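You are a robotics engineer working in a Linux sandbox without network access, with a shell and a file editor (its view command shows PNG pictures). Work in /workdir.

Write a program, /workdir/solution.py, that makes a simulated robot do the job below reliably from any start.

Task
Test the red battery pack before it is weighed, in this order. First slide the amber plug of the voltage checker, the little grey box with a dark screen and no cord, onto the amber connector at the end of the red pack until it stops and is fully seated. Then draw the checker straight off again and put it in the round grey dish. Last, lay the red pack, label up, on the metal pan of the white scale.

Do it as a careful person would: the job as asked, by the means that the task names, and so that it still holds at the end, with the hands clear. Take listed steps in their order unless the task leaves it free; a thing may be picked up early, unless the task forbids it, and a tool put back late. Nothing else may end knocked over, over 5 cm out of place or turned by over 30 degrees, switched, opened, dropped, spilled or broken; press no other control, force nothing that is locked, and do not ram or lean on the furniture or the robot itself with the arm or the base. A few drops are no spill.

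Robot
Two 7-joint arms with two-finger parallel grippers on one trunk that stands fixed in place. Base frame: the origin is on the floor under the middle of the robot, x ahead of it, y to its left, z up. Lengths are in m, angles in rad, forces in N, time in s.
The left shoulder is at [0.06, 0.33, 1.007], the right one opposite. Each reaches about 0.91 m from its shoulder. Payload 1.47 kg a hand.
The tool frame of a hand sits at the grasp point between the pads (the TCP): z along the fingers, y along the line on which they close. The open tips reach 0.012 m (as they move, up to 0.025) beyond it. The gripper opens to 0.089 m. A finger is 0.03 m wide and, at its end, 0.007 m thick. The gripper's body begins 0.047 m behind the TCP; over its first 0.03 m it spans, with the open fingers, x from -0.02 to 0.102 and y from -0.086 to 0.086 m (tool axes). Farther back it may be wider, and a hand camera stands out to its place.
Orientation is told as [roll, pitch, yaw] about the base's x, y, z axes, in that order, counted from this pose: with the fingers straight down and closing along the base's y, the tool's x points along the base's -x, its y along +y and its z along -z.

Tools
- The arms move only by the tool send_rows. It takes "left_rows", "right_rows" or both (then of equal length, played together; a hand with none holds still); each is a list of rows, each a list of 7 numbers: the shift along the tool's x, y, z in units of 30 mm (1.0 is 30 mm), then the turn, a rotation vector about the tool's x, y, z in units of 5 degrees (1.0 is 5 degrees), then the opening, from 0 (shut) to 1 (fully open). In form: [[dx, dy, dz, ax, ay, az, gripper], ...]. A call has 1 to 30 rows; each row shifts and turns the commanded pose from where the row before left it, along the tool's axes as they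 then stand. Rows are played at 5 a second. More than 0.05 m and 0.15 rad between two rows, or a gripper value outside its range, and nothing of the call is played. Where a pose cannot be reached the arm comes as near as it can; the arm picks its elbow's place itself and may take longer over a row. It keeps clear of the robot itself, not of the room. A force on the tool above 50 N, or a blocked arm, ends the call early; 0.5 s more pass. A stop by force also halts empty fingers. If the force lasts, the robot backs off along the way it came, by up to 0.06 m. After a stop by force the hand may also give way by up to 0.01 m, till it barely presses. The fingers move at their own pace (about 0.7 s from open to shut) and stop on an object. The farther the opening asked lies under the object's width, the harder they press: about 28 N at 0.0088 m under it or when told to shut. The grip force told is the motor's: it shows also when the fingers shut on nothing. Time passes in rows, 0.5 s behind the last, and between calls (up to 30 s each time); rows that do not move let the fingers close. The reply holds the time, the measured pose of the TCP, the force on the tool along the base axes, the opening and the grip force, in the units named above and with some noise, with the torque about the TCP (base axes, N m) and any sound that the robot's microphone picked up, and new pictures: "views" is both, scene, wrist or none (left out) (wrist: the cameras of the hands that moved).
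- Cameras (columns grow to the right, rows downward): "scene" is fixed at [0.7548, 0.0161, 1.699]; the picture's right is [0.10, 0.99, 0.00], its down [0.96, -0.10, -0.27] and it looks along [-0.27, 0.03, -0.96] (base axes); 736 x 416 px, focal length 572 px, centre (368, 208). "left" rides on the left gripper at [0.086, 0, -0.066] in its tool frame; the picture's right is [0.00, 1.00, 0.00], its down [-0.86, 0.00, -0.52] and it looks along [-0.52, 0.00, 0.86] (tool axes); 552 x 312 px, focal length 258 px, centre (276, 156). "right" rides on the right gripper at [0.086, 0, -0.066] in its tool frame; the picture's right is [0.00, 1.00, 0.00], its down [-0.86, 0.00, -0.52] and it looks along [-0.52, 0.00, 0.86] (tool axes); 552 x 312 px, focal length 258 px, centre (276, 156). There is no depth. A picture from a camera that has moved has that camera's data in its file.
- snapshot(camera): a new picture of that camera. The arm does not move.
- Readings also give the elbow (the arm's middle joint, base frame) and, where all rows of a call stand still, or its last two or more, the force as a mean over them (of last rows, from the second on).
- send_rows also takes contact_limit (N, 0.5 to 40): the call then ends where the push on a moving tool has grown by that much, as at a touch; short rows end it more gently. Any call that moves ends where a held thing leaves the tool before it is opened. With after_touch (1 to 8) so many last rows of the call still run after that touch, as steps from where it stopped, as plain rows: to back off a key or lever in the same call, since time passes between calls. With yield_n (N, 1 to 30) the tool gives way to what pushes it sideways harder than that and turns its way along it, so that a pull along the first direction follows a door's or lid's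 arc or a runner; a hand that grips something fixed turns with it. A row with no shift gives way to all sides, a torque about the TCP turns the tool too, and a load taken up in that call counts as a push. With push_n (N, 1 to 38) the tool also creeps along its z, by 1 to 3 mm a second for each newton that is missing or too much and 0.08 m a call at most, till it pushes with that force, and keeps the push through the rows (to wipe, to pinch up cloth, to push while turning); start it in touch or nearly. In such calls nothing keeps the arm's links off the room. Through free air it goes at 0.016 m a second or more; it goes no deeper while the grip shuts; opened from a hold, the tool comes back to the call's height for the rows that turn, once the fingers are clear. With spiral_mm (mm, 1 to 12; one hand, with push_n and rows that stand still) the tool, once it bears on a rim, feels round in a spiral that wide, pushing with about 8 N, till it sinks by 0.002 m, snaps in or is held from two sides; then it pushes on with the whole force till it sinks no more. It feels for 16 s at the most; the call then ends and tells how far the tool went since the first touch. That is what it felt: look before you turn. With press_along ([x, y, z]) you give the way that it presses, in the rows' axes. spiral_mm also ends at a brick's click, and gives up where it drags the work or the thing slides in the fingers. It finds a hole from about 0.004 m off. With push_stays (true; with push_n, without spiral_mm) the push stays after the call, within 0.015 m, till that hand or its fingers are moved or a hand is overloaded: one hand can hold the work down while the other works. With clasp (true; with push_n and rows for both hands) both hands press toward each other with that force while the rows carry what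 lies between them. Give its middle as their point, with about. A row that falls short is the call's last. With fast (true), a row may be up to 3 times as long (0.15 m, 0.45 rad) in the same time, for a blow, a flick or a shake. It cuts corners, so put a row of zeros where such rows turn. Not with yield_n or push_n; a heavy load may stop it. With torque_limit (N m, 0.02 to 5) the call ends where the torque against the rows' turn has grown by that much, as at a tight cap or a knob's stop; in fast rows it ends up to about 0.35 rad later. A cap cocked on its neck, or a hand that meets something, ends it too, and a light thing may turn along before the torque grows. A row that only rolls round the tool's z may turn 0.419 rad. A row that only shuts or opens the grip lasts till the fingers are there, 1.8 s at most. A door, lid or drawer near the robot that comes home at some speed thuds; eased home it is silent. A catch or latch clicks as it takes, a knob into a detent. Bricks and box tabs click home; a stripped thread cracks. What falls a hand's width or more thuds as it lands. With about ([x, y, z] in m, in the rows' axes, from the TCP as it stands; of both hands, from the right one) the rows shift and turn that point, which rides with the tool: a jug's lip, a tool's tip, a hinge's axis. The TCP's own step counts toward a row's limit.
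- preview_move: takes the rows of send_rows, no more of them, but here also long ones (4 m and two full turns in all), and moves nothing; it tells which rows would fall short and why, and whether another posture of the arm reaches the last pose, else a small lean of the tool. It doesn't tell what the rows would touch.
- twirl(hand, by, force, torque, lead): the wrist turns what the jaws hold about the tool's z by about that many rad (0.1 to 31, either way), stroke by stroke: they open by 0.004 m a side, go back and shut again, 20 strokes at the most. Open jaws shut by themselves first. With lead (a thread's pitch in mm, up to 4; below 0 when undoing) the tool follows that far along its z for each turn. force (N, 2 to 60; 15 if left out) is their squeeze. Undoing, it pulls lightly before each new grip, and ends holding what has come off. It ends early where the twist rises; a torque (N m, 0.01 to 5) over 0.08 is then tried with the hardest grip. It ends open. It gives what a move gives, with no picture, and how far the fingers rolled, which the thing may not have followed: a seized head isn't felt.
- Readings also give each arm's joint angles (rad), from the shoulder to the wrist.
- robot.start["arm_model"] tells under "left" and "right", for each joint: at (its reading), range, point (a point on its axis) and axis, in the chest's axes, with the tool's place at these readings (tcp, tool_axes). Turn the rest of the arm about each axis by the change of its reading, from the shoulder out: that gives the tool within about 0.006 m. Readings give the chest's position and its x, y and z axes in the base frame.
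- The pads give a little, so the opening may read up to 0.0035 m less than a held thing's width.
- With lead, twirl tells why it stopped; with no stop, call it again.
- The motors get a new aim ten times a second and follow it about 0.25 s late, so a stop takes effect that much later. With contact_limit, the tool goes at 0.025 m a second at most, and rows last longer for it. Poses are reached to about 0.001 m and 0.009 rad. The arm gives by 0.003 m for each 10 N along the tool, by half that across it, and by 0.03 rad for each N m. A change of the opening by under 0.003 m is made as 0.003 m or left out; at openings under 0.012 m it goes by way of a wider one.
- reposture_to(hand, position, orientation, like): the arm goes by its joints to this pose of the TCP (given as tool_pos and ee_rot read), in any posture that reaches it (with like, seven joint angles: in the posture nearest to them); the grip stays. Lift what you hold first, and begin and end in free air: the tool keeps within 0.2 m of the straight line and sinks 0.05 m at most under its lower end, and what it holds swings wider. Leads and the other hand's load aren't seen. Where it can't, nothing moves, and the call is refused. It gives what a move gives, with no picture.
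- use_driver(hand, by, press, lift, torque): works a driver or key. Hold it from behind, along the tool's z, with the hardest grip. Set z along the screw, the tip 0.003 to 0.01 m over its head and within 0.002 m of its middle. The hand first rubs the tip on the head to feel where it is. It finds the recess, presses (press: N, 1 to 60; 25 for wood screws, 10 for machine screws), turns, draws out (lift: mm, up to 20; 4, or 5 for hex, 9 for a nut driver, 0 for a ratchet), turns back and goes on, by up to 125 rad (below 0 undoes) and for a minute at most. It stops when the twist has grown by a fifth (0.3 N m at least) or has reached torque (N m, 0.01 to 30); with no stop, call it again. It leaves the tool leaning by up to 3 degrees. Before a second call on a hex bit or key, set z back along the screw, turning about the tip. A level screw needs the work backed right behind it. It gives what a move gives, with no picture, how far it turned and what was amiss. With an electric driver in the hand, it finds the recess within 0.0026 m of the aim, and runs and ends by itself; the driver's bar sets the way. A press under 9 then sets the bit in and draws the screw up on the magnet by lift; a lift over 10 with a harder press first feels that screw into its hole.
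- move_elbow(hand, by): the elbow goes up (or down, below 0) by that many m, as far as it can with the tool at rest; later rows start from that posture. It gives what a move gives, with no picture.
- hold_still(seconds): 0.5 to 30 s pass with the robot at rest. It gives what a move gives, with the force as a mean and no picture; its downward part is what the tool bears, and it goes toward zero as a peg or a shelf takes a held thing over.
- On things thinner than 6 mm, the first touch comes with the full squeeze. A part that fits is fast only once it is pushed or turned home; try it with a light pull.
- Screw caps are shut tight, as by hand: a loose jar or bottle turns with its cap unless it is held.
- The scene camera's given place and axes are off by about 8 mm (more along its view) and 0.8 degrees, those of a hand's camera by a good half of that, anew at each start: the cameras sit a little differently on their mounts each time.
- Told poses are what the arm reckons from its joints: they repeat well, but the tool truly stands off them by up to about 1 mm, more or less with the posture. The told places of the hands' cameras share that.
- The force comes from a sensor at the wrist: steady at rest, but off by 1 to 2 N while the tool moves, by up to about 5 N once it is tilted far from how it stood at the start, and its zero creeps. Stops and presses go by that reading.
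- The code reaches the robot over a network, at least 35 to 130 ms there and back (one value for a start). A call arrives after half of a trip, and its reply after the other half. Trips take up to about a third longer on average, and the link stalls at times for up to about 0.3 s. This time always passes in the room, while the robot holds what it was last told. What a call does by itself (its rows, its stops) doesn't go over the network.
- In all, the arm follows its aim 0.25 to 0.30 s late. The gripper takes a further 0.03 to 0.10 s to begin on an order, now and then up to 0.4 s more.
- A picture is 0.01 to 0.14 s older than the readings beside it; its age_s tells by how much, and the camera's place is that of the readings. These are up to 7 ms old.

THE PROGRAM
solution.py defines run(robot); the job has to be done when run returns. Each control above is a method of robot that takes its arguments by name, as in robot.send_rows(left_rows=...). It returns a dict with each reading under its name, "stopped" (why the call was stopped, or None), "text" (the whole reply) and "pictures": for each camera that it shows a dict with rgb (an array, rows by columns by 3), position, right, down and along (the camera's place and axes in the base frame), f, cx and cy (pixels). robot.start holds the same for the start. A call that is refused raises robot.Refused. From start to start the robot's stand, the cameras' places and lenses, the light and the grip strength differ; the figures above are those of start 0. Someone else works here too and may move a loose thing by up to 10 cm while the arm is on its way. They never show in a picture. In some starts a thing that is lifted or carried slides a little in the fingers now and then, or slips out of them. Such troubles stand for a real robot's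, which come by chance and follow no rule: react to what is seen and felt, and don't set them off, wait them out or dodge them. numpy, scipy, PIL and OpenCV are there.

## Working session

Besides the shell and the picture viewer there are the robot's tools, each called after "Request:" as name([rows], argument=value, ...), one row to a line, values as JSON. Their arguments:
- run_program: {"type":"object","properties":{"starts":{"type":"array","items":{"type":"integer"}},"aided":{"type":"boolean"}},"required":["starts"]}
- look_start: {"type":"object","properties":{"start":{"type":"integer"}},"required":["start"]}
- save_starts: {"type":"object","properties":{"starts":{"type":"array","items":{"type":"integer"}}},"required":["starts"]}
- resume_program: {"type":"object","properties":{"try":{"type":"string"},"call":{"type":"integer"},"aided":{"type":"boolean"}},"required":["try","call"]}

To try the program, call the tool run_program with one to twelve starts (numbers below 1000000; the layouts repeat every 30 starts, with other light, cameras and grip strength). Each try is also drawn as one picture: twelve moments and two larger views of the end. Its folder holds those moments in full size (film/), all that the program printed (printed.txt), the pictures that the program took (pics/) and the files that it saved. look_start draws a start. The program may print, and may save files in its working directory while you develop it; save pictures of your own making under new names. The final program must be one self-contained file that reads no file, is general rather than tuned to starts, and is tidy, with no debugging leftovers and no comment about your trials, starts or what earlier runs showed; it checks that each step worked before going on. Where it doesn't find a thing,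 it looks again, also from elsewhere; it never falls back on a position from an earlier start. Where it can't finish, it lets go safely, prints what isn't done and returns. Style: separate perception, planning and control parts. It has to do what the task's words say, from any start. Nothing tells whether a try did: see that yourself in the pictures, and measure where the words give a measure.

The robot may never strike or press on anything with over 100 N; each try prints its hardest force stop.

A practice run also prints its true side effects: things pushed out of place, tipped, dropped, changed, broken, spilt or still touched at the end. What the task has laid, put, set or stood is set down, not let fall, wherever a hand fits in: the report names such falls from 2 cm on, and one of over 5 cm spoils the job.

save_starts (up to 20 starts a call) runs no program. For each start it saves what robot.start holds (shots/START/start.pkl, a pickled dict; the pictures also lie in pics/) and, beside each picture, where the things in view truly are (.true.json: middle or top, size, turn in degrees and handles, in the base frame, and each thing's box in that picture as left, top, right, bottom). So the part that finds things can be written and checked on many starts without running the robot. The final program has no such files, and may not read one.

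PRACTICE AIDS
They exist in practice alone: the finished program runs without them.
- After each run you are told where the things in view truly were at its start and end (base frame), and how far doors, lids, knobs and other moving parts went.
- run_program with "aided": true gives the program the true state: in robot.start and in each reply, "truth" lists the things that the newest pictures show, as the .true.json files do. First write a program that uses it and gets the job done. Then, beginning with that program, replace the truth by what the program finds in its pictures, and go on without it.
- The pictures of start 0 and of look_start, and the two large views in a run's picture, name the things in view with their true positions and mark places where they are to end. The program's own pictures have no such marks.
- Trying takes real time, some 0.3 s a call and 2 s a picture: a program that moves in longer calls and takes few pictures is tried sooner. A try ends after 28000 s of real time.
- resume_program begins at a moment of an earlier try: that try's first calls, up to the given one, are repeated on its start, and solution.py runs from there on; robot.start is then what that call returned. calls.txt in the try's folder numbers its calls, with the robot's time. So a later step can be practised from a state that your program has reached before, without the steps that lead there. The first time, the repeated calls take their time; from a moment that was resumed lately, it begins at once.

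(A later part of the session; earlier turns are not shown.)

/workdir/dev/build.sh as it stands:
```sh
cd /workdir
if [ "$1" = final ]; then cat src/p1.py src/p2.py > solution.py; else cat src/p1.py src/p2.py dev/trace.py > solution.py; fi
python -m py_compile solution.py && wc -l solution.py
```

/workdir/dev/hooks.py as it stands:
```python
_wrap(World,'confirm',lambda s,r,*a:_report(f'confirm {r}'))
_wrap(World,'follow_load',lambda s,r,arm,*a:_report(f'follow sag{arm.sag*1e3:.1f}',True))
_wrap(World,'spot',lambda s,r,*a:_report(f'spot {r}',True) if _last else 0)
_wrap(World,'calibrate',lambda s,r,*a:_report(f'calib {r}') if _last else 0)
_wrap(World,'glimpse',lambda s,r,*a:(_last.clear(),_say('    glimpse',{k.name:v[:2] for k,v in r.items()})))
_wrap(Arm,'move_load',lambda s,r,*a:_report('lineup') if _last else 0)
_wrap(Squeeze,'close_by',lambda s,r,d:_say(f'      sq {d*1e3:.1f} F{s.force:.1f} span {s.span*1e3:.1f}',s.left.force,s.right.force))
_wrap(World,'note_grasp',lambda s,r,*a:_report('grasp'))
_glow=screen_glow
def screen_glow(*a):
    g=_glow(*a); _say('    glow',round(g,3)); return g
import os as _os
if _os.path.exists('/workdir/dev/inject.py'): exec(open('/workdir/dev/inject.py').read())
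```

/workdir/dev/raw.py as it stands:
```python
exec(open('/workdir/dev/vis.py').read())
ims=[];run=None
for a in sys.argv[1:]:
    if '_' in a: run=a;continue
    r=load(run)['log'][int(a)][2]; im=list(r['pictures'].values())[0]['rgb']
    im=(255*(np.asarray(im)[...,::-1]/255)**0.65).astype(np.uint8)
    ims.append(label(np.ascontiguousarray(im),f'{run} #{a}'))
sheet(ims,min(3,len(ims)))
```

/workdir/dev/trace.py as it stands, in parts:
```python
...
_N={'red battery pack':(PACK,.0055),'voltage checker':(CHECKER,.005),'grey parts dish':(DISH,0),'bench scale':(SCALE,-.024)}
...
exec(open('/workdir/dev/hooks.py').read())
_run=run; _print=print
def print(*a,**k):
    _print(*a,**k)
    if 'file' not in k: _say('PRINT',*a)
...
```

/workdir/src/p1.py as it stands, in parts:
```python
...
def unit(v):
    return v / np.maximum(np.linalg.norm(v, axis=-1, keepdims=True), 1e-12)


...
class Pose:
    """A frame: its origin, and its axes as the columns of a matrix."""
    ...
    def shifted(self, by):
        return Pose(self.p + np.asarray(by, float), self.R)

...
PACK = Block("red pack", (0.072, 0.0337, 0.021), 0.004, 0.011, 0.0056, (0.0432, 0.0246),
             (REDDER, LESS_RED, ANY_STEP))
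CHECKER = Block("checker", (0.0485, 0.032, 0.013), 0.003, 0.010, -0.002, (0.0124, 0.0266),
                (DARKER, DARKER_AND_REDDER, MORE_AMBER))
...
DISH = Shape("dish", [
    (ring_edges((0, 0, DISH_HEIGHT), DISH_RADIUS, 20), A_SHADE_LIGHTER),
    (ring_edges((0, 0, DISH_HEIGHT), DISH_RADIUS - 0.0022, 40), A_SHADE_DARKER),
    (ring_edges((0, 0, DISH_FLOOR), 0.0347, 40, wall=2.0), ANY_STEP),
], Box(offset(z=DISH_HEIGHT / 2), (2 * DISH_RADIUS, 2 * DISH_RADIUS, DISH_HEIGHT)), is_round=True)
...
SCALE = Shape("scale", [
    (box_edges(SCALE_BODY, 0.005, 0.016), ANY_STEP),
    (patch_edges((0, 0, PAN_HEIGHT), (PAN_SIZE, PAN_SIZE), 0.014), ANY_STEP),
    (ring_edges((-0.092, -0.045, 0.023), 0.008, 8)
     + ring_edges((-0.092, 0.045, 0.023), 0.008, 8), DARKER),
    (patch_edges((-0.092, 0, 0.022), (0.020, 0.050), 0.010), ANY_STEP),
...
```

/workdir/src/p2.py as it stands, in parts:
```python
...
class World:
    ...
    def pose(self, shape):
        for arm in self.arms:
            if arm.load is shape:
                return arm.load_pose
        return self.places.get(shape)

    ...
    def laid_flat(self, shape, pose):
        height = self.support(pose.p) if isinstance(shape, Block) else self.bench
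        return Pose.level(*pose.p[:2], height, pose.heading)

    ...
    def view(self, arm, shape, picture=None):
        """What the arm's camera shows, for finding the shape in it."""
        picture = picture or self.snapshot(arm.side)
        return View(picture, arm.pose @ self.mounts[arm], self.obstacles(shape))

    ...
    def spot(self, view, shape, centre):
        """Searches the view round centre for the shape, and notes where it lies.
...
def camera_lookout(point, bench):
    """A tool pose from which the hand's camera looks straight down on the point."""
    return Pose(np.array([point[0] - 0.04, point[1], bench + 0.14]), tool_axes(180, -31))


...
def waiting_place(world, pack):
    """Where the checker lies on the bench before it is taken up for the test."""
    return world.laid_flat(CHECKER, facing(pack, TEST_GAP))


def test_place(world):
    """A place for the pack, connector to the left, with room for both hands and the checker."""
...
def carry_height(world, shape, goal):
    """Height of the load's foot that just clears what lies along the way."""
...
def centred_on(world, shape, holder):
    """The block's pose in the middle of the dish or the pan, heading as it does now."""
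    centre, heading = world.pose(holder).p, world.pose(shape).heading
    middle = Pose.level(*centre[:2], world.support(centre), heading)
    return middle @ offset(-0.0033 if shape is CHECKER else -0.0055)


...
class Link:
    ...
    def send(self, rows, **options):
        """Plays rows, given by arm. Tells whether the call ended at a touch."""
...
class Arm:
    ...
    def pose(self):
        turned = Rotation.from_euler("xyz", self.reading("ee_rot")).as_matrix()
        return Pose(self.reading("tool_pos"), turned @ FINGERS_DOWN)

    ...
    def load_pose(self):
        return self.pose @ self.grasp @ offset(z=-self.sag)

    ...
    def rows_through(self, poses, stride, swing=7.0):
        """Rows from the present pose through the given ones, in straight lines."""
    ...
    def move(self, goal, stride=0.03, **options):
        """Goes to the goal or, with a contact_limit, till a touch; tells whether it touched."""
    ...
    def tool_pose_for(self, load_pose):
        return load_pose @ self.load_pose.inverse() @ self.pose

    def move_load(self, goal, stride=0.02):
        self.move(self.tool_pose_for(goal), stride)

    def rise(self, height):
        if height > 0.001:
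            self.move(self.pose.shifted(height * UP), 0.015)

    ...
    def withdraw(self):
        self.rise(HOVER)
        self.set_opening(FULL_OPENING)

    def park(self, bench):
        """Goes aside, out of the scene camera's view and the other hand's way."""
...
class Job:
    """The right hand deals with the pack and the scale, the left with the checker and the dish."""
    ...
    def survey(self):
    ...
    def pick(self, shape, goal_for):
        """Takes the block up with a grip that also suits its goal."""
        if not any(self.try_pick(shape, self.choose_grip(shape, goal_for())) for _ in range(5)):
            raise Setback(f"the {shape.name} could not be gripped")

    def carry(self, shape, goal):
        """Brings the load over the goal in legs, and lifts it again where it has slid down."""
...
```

View /workdir/v/a.png

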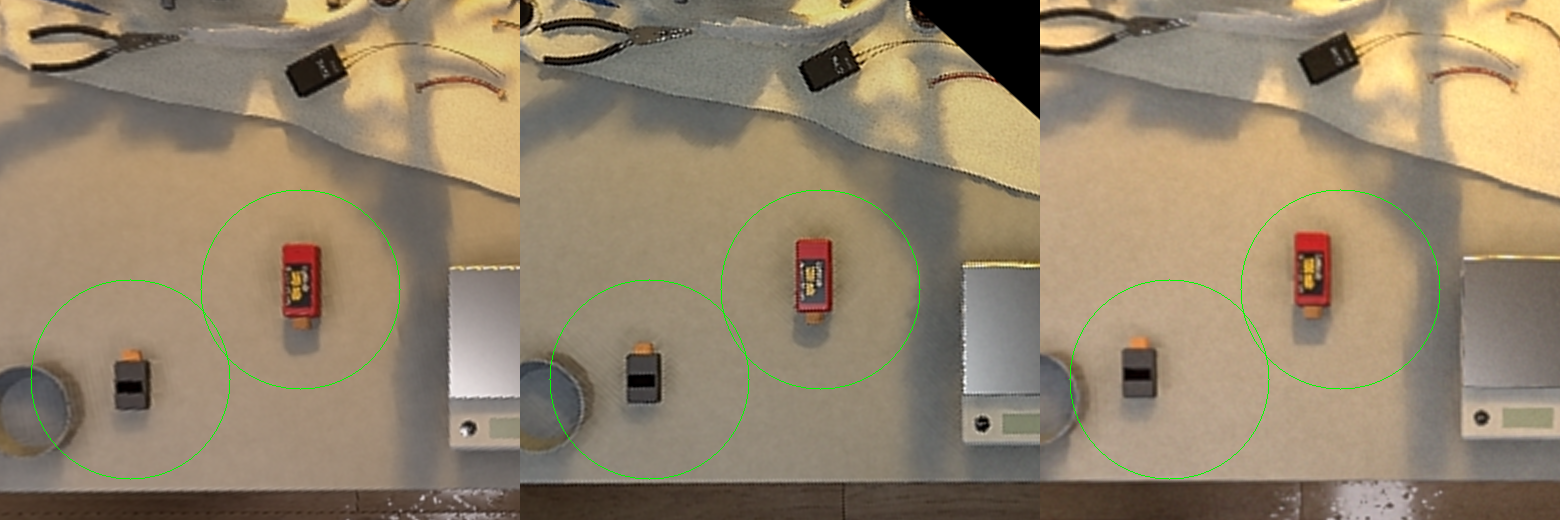

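```bash
cd /workdir; cat > dev/inject_drop.py <<'EOF'
import random as _rnd
def _drop_carry(job,shape,holder,at):
    """carry toward the holder and let the load fall when its middle is `at` from the holder's middle"""
    w=job.world; arm=job.arm_for[shape]; goal=centred_on(w,shape,holder); h=carry_height(w,shape,goal)
    arm.rise(h-arm.load_pose.p[2]); d=unit((goal.p-arm.load_pose.p)*(1,1,0)); p=w.pose(holder).p-d*at; p[2]=h
    arm.move_load(Pose(p-d*0.03,goal.R))
    rows=arm.rows_through([arm.tool_pose_for(Pose(p,goal.R))],0.015)
    arm.opening=shape.width+0.008; rows+=arm.rows_through([arm.pose.shifted(d*0.012)],0.006)
    try: job.link.send({arm:rows})
    except Setback: pass
    w.places[shape]=w.laid_flat(shape,arm.load_pose); arm.load=None
    arm.withdraw()
    return p
def _run(robot):
    job=Job(robot); job.survey(); w=job.world; place=test_place(w)
    for shape,holder,pl,at in((CHECKER,DISH,waiting_place(w,place),_rnd.uniform(0.02,0.065)),(PACK,SCALE,place,_rnd.uniform(0.062,0.105))):
        arm=job.arm_for[shape]
        job.pick(shape,lambda:pl); job.carry(shape,pl)
        p=_drop_carry(job,shape,holder,at)
        arm.move(camera_lookout(p,w.bench)); v=w.view(arm,shape); r=w.spot(v,shape,p)
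        print(shape.name,round(at*1e3),r,[(k[:5],np.round(np.array(t['centre'])-w.pose(holder).p,3).tolist(),t['tilt'],t['yaw']) for k,t in _S['truth'].items() if _N[k][0] in(shape,holder)],len(_LOG)-1)
        arm.park(w.bench)
EOF
cp dev/inject_drop.py dev/inject.py; sed -i 's/^_run=run; _print=print/_print=print/; s/^exec(open(.\/workdir\/dev\/hooks.py.).read())/_run=run\nexec(open("\/workdir\/dev\/hooks.py").read())/' dev/trace.py; tail -12 dev/trace.py; sh dev/build.sh
```

```text
    _say(f'    v{len(_VIEWS)-1}',tag,sh.name,f'n{n} s{r.score:.2f} sh{r.shown:.2f}',_ps(r.pose),'d',_ps(d),_err(sh,r.pose))
for _n in('survey','locate','try_pick','carry','set_down','shift','hold_for_test','put_back','last_look','deliver','plug_in','line_up','draw_off','clear_hands','give_up'): _wrap(Job,_n)
_run=run
exec(open("/workdir/dev/hooks.py").read())
_print=print
def print(*a,**k):
    _print(*a,**k)
    if 'file' not in k: _say('PRINT',*a)
def run(robot):
    try: _run(_Proxy(robot))
    finally:
        _say('END'); _pk.dump(dict(start=dict(robot.start),log=_LOG,views=_VIEWS),open('log.pkl','wb'))
1226 solution.py
```

Request:
run_program(starts=[0,1,2,3,4,5], aided=true)

```text
start 0: the program ran to its end; ended at 98 s after 68 calls; force stops 0; side effects: pack red lies with another face up; picture: runs/017_start0/film.png
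truly, at the start (base frame, m): red battery pack middle [0.711, 0.0, 0.76], turned -90.0 degrees; voltage checker middle [0.621, 0.17, 0.756], turned -90.0 degrees; grey parts dish middle [0.59, 0.27, 0.76], turned -90.0 degrees; scale pan top [0.664, -0.21, 0.78], turned -90.0 degrees; scale power button middle [0.572, -0.165, 0.772], slid to -0.0 (shut 0.0, open 0.002); tare button middle [0.572, -0.255, 0.772], slid to -0.0 (shut 0.0, open 0.002); bench scale middle [0.64, -0.21, 0.761], turned -90.0 degrees; scale pan middle [0.664, -0.21, 0.778], slid to 0.0001 (shut -0.001, open 0.004)
truly, at the end (base frame, m): red battery pack middle [0.645, -0.117, 0.775], turned 180.0 degrees; voltage checker middle [0.598, 0.197, 0.765], turned -174.0 degrees; grey parts dish middle [0.59, 0.27, 0.76], turned -90.0 degrees; scale pan top [0.664, -0.21, 0.78], turned -90.0 degrees; tare button middle [0.572, -0.255, 0.772], slid to -0.0 (shut 0.0, open 0.002); scale power button middle [0.572, -0.165, 0.772], slid to -0.0 (shut 0.0, open 0.002); bench scale middle [0.64, -0.21, 0.761], turned -90.0 degrees; scale pan middle [0.664, -0.21, 0.778], slid to 0.0002 (shut -0.001, open 0.004)
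truly, parts that move: scale power button slides from 0 (shut) to 2 (open) mm: -0 at the start, -0 to -0 on the way, -0 at the end; tare button slides from 0 (shut) to 2 (open) mm: -0 at the start, -0 to -0 on the way, -0 at the end; scale pan slides from -1 (shut) to 4 (open) mm: 0.1 at the start, 0.1 to 0.2 on the way, 0.2 at the end; pliers handle turns from 0 (shut) to 35 (open) degrees: -0 at the start, -0 to -0 on the way, -0 at the end
checker 46 False [('volta', [0.009, -0.073, 0.016], 67, -174.0), ('grey ', [0.001, 0.0, 0.011], 0, -90.0)] 43
red pack 78 False [('red b', [-0.019, 0.093, 0.025], 121, 180.0), ('bench', [-0.024, -0.0, 0.011], 0, -90.0)] 66

start 1: the program ran to its end; ended at 93 s after 59 calls; force stops 0; side effects: pack red lies with another face up; picture: runs/017_start1/film.png
truly, at the start (base frame, m): red battery pack middle [0.711, -0.1, 0.76], turned -90.0 degrees; voltage checker middle [0.621, 0.07, 0.756], turned -90.0 degrees; grey parts dish middle [0.59, 0.17, 0.76], turned -90.0 degrees; scale pan top [0.664, -0.31, 0.78], turned -90.0 degrees; scale power button middle [0.572, -0.265, 0.772], slid to -0.0 (shut 0.0, open 0.002); tare button middle [0.572, -0.355, 0.772], slid to -0.0 (shut 0.0, open 0.002); bench scale middle [0.64, -0.31, 0.761], turned -90.0 degrees; scale pan middle [0.664, -0.31, 0.778], slid to 0.0001 (shut -0.001, open 0.004)
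truly, at the end (base frame, m): red battery pack middle [0.648, -0.208, 0.773], turned -180.0 degrees; voltage checker middle [0.602, 0.102, 0.766], turned -166.0 degrees; grey parts dish middle [0.59, 0.17, 0.76], turned -90.0 degrees; scale pan top [0.664, -0.31, 0.78], turned -90.0 degrees; tare button middle [0.572, -0.355, 0.772], slid to -0.0 (shut 0.0, open 0.002); scale power button middle [0.572, -0.265, 0.772], slid to -0.0 (shut 0.0, open 0.002); bench scale middle [0.64, -0.31, 0.761], turned -90.0 degrees; scale pan middle [0.664, -0.31, 0.778], slid to 0.0002 (shut -0.001, open 0.004)
truly, parts that move: scale power button slides from 0 (shut) to 2 (open) mm: -0 at the start, -0 to -0 on the way, -0 at the end; tare button slides from 0 (shut) to 2 (open) mm: -0 at the start, -0 to -0 on the way, -0 at the end; scale pan slides from -1 (shut) to 4 (open) mm: 0.1 at the start, 0.1 to 0.2 on the way, 0.2 at the end; pliers handle turns from 0 (shut) to 35 (open) degrees: -0 at the start, -0 to -0 on the way, -0 at the end
checker 40 True [('volta', [0.011, -0.068, 0.017], 65, -166.0), ('grey ', [-0.001, -0.0, 0.011], 0, -90.0)] 35
red pack 77 True [('red b', [-0.014, 0.102, 0.024], 116, -180.0), ('bench', [-0.022, 0.0, 0.012], 0, -90.0)] 57

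start 2: the program crashed; ended at 70 s after 53 calls; force stops 0; side effects: none; picture: runs/017_start2/film.png
truly, at the start (base frame, m): red battery pack middle [0.711, -0.05, 0.76], turned -90.0 degrees; voltage checker middle [0.621, 0.12, 0.756], turned -90.0 degrees; grey parts dish middle [0.59, 0.22, 0.76], turned -90.0 degrees; scale pan top [0.664, -0.26, 0.78], turned -90.0 degrees; scale power button middle [0.572, -0.215, 0.772], slid to -0.0 (shut 0.0, open 0.002); tare button middle [0.572, -0.305, 0.772], slid to -0.0 (shut 0.0, open 0.002); bench scale middle [0.64, -0.26, 0.761], turned -90.0 degrees; scale pan middle [0.664, -0.26, 0.778], slid to 0.0001 (shut -0.001, open 0.004)
truly, at the end (base frame, m): red battery pack middle [0.611, -0.059, 0.76], turned 180.0 degrees; voltage checker middle [0.603, 0.153, 0.766], turned -166.0 degrees; grey parts dish middle [0.59, 0.22, 0.76], turned -90.0 degrees; scale pan top [0.664, -0.26, 0.78], turned -90.0 degrees; scale power button middle [0.572, -0.215, 0.772], slid to -0.0 (shut 0.0, open 0.002); bench scale middle [0.64, -0.26, 0.761], turned -90.0 degrees; scale pan middle [0.664, -0.26, 0.778], slid to 0.0001 (shut -0.001, open 0.004); tare button middle [0.572, -0.305, 0.772], slid to -0.0 (shut 0.0, open 0.002); spare radio receiver middle [0.92, -0.144, 0.763], turned -63.0 degrees; five-wire signal lead middle [0.907, -0.206, 0.757], turned -90.0 degrees; motor bell middle [0.936, -0.17, 0.925], turned to 0.0 degrees (shut 0.0, open 360.0); red propeller nut middle [0.936, -0.17, 0.947], turned -90.0 degrees; four-wire signal lead middle [0.957, -0.269, 0.758], turned -90.0 degrees
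truly, parts that move: scale power button slides from 0 (shut) to 2 (open) mm: -0 at the start, -0 to -0 on the way, -0 at the end; tare button slides from 0 (shut) to 2 (open) mm: -0 at the start, -0 to -0 on the way, -0 at the end; scale pan slides from -1 (shut) to 4 (open) mm: 0.1 at the start, 0.1 to 0.1 on the way, 0.1 at the end; motor bell turns from 0 (shut) to 360 (open) degrees: 0 at the start, 0 to 0 on the way, 0 at the end; pliers handle turns from 0 (shut) to 35 (open) degrees: -0 at the start, -0 to -0 on the way, -0 at the end
checker 36 False [('volta', [0.013, -0.066, 0.016], 65, -166.0), ('grey ', [-0.0, 0.001, 0.01], 0, -90.0)] 35
Traceback (most recent call last):
  File "solution.py", line 1224, in run
    try: _run(_Proxy(robot))
         ~~~~^^^^^^^^^^^^^^^
  File "<string>", line 19, in _run
  File "<string>", line 5, in _drop_carry
  File "solution.py", line 783, in rise
    self.move(self.pose.shifted(height * UP), 0.015)
    ~~~~~~~~~^^^^^^^^^^^^^^^^^^^^^^^^^^^^^^^^^^^^^^^
  File "solution.py", line 769, in move
    if self.link.send({self: rows[first:first + 30]}, **options):
       ~~~~~~~~~~~~~~^^^^^^^^^^^^^^^^^^^^^^^^^^^^^^^^^^^^^^^^^^^
  File "solution.py", line 705, in send
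    raise Setback(f"the {arm.load.name} slipped out of the fingers")
<run_path>.Setback: the red pack slipped out of the fingers

start 3: the program ran to its end; ended at 86 s after 62 calls; force stops 0; side effects: none; picture: runs/017_start3/film.png
truly, at the start (base frame, m): red battery pack middle [0.711, 0.0, 0.76], turned -90.0 degrees; voltage checker middle [0.621, 0.17, 0.756], turned -90.0 degrees; grey parts dish middle [0.59, 0.27, 0.76], turned -90.0 degrees; scale pan top [0.664, -0.21, 0.78], turned -90.0 degrees; scale power button middle [0.572, -0.165, 0.772], slid to -0.0 (shut 0.0, open 0.002); tare button middle [0.572, -0.255, 0.772], slid to -0.0 (shut 0.0, open 0.002); bench scale middle [0.64, -0.21, 0.761], turned -90.0 degrees; scale pan middle [0.664, -0.21, 0.778], slid to 0.0001 (shut -0.001, open 0.004)
truly, at the end (base frame, m): red battery pack middle [0.643, -0.091, 0.76], turned -171.0 degrees; voltage checker middle [0.598, 0.201, 0.766], turned 172.0 degrees; grey parts dish middle [0.59, 0.27, 0.76], turned -90.0 degrees; scale pan top [0.664, -0.21, 0.78], turned -90.0 degrees; tare button middle [0.572, -0.255, 0.772], slid to -0.0 (shut 0.0, open 0.002); scale power button middle [0.572, -0.165, 0.772], slid to -0.0 (shut 0.0, open 0.002); bench scale middle [0.64, -0.21, 0.761], turned -90.0 degrees; scale pan middle [0.664, -0.21, 0.778], slid to 0.0001 (shut -0.001, open 0.004)
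truly, parts that move: scale power button slides from 0 (shut) to 2 (open) mm: -0 at the start, -0 to -0 on the way, -0 at the end; tare button slides from 0 (shut) to 2 (open) mm: -0 at the start, -0 to -0 on the way, -0 at the end; scale pan slides from -1 (shut) to 4 (open) mm: 0.1 at the start, 0.1 to 0.1 on the way, 0.1 at the end; motor bell turns from 0 (shut) to 360 (open) degrees: 0 at the start, 0 to 0 on the way, 0 at the end; pliers handle turns from 0 (shut) to 35 (open) degrees: -0 at the start, -0 to -0 on the way, -0 at the end
checker 55 False [('volta', [0.008, -0.068, 0.016], 68, 172.0), ('grey ', [0.0, 0.001, 0.01], 0, -90.0)] 37
red pack 89 True [('red b', [-0.021, 0.119, 0.01], 90, -171.0), ('bench', [-0.024, -0.0, 0.011], 0, -90.0)] 60

start 4: the program ran to its end; ended at 86 s after 59 calls; force stops 0; side effects: none; picture: runs/017_start4/film.png
truly, at the start (base frame, m): red battery pack middle [0.711, -0.1, 0.76], turned -90.0 degrees; voltage checker middle [0.621, 0.07, 0.756], turned -90.0 degrees; grey parts dish middle [0.59, 0.17, 0.76], turned -90.0 degrees; scale pan top [0.664, -0.31, 0.78], turned -90.0 degrees; scale power button middle [0.572, -0.265, 0.772], slid to -0.0 (shut 0.0, open 0.002); tare button middle [0.572, -0.355, 0.772], slid to -0.0 (shut 0.0, open 0.002); bench scale middle [0.64, -0.31, 0.761], turned -90.0 degrees; scale pan middle [0.664, -0.31, 0.778], slid to 0.0001 (shut -0.001, open 0.004)
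truly, at the end (base frame, m): red battery pack middle [0.649, -0.196, 0.76], turned -179.0 degrees; voltage checker middle [0.594, 0.142, 0.771], turned -174.0 degrees; grey parts dish middle [0.59, 0.17, 0.76], turned -90.0 degrees; scale pan top [0.664, -0.31, 0.78], turned -90.0 degrees; tare button middle [0.572, -0.355, 0.772], slid to -0.0 (shut 0.0, open 0.002); scale power button middle [0.572, -0.265, 0.772], slid to -0.0 (shut 0.0, open 0.002); bench scale middle [0.64, -0.31, 0.761], turned -90.0 degrees; scale pan middle [0.664, -0.31, 0.778], slid to 0.0001 (shut -0.001, open 0.004)
truly, parts that move: scale power button slides from 0 (shut) to 2 (open) mm: -0 at the start, -0 to -0 on the way, -0 at the end; tare button slides from 0 (shut) to 2 (open) mm: -0 at the start, -0 to -0 on the way, -0 at the end; scale pan slides from -1 (shut) to 4 (open) mm: 0.1 at the start, 0.1 to 0.1 on the way, 0.1 at the end; motor bell turns from 0 (shut) to 360 (open) degrees: 0 at the start, 0 to 0 on the way, 0 at the end; pliers handle turns from 0 (shut) to 35 (open) degrees: -0 at the start, -0 to -0 on the way, -0 at the end
checker 25 False [('volta', [0.004, -0.028, 0.022], 118, -174.0), ('grey ', [-0.0, 0.0, 0.011], 0, -90.0)] 35
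red pack 87 True [('red b', [-0.014, 0.115, 0.012], 90, -179.0), ('bench', [-0.023, 0.001, 0.013], 0, -90.0)] 57

start 5: the program crashed; ended at 77 s after 54 calls; force stops 0; side effects: none; picture: runs/017_start5/film.png
truly, at the start (base frame, m): red battery pack middle [0.711, -0.05, 0.76], turned -90.0 degrees; voltage checker middle [0.621, 0.12, 0.756], turned -90.0 degrees; grey parts dish middle [0.59, 0.22, 0.76], turned -90.0 degrees; scale pan top [0.664, -0.26, 0.78], turned -90.0 degrees; scale power button middle [0.572, -0.215, 0.772], slid to -0.0 (shut 0.0, open 0.002); tare button middle [0.572, -0.305, 0.772], slid to -0.0 (shut 0.0, open 0.002); bench scale middle [0.64, -0.26, 0.761], turned -90.0 degrees; scale pan middle [0.664, -0.26, 0.778], slid to 0.0001 (shut -0.001, open 0.004)
truly, at the end (base frame, m): red battery pack middle [0.622, -0.092, 0.76], turned 180.0 degrees; voltage checker middle [0.597, 0.174, 0.776], turned 180.0 degrees; grey parts dish middle [0.59, 0.22, 0.76], turned -90.0 degrees; scale pan top [0.664, -0.26, 0.78], turned -90.0 degrees; scale power button middle [0.572, -0.215, 0.772], slid to -0.0 (shut 0.0, open 0.002); scale pan middle [0.664, -0.26, 0.778], slid to 0.0001 (shut -0.001, open 0.004); bench scale middle [0.64, -0.26, 0.761], turned -90.0 degrees; tare button middle [0.572, -0.305, 0.772], slid to -0.0 (shut 0.0, open 0.002); five-wire signal lead middle [0.907, -0.206, 0.757], turned -90.0 degrees; spare radio receiver middle [0.92, -0.144, 0.763], turned -63.0 degrees; motor bell middle [0.936, -0.17, 0.925], turned to 0.0 degrees (shut 0.0, open 360.0); red propeller nut middle [0.936, -0.17, 0.947], turned -90.0 degrees; four-wire signal lead middle [0.957, -0.269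, 0.758], turned -90.0 degrees; tied jumper wire bundle middle [0.997, -0.306, 0.758], turned -90.0 degrees; red battery lead middle [1.017, 0.013, 0.785]; black battery lead middle [1.015, 0.017, 0.783]
truly, parts that move: scale power button slides from 0 (shut) to 2 (open) mm: -0 at the start, -0 to -0 on the way, -0 at the end; tare button slides from 0 (shut) to 2 (open) mm: -0 at the start, -0 to -0 on the way, -0 at the end; scale pan slides from -1 (shut) to 4 (open) mm: 0.1 at the start, 0.1 to 0.1 on the way, 0.1 at the end; motor bell turns from 0 (shut) to 360 (open) degrees: 0 at the start, 0 to 0 on the way, 0 at the end; motor bell turns from 0 (shut) to 360 (open) degrees: 0 at the start, 0 to 0 on the way, 0 at the end; motor bell turns from 0 (shut) to 360 (open) degrees: 0 at the start, 0 to 0 on the way, 0 at the end; pliers handle turns from 0 (shut) to 35 (open) degrees: -0 at the start, -0 to -0 on the way, -0 at the end
checker 38 False [('volta', [0.008, -0.046, 0.026], 90, 180.0), ('grey ', [0.001, 0.0, 0.01], 0, -90.0)] 35
Traceback (most recent call last):
  File "solution.py", line 1224, in run
    try: _run(_Proxy(robot))
         ~~~~^^^^^^^^^^^^^^^
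  File "<string>", line 19, in _run
  File "<string>", line 6, in _drop_carry
  File "solution.py", line 1202, in g
    r=f(self,*a,**k)
  File "solution.py", line 779, in move_load
    self.move(self.tool_pose_for(goal), stride)
    ~~~~~~~~~^^^^^^^^^^^^^^^^^^^^^^^^^^^^^^^^^^
  File "solution.py", line 769, in move
    if self.link.send({self: rows[first:first + 30]}, **options):
       ~~~~~~~~~~~~~~^^^^^^^^^^^^^^^^^^^^^^^^^^^^^^^^^^^^^^^^^^^
  File "solution.py", line 705, in send
    raise Setback(f"the {arm.load.name} slipped out of the fingers")
<run_path>.Setback: the red pack slipped out of the fingers
```

```bash
cd /workdir; python dev/raw.py 017_start0 43 66 017_start1 57 017_start4 35 017_start5 35 017_start2 35
```

```text
(no output)
```

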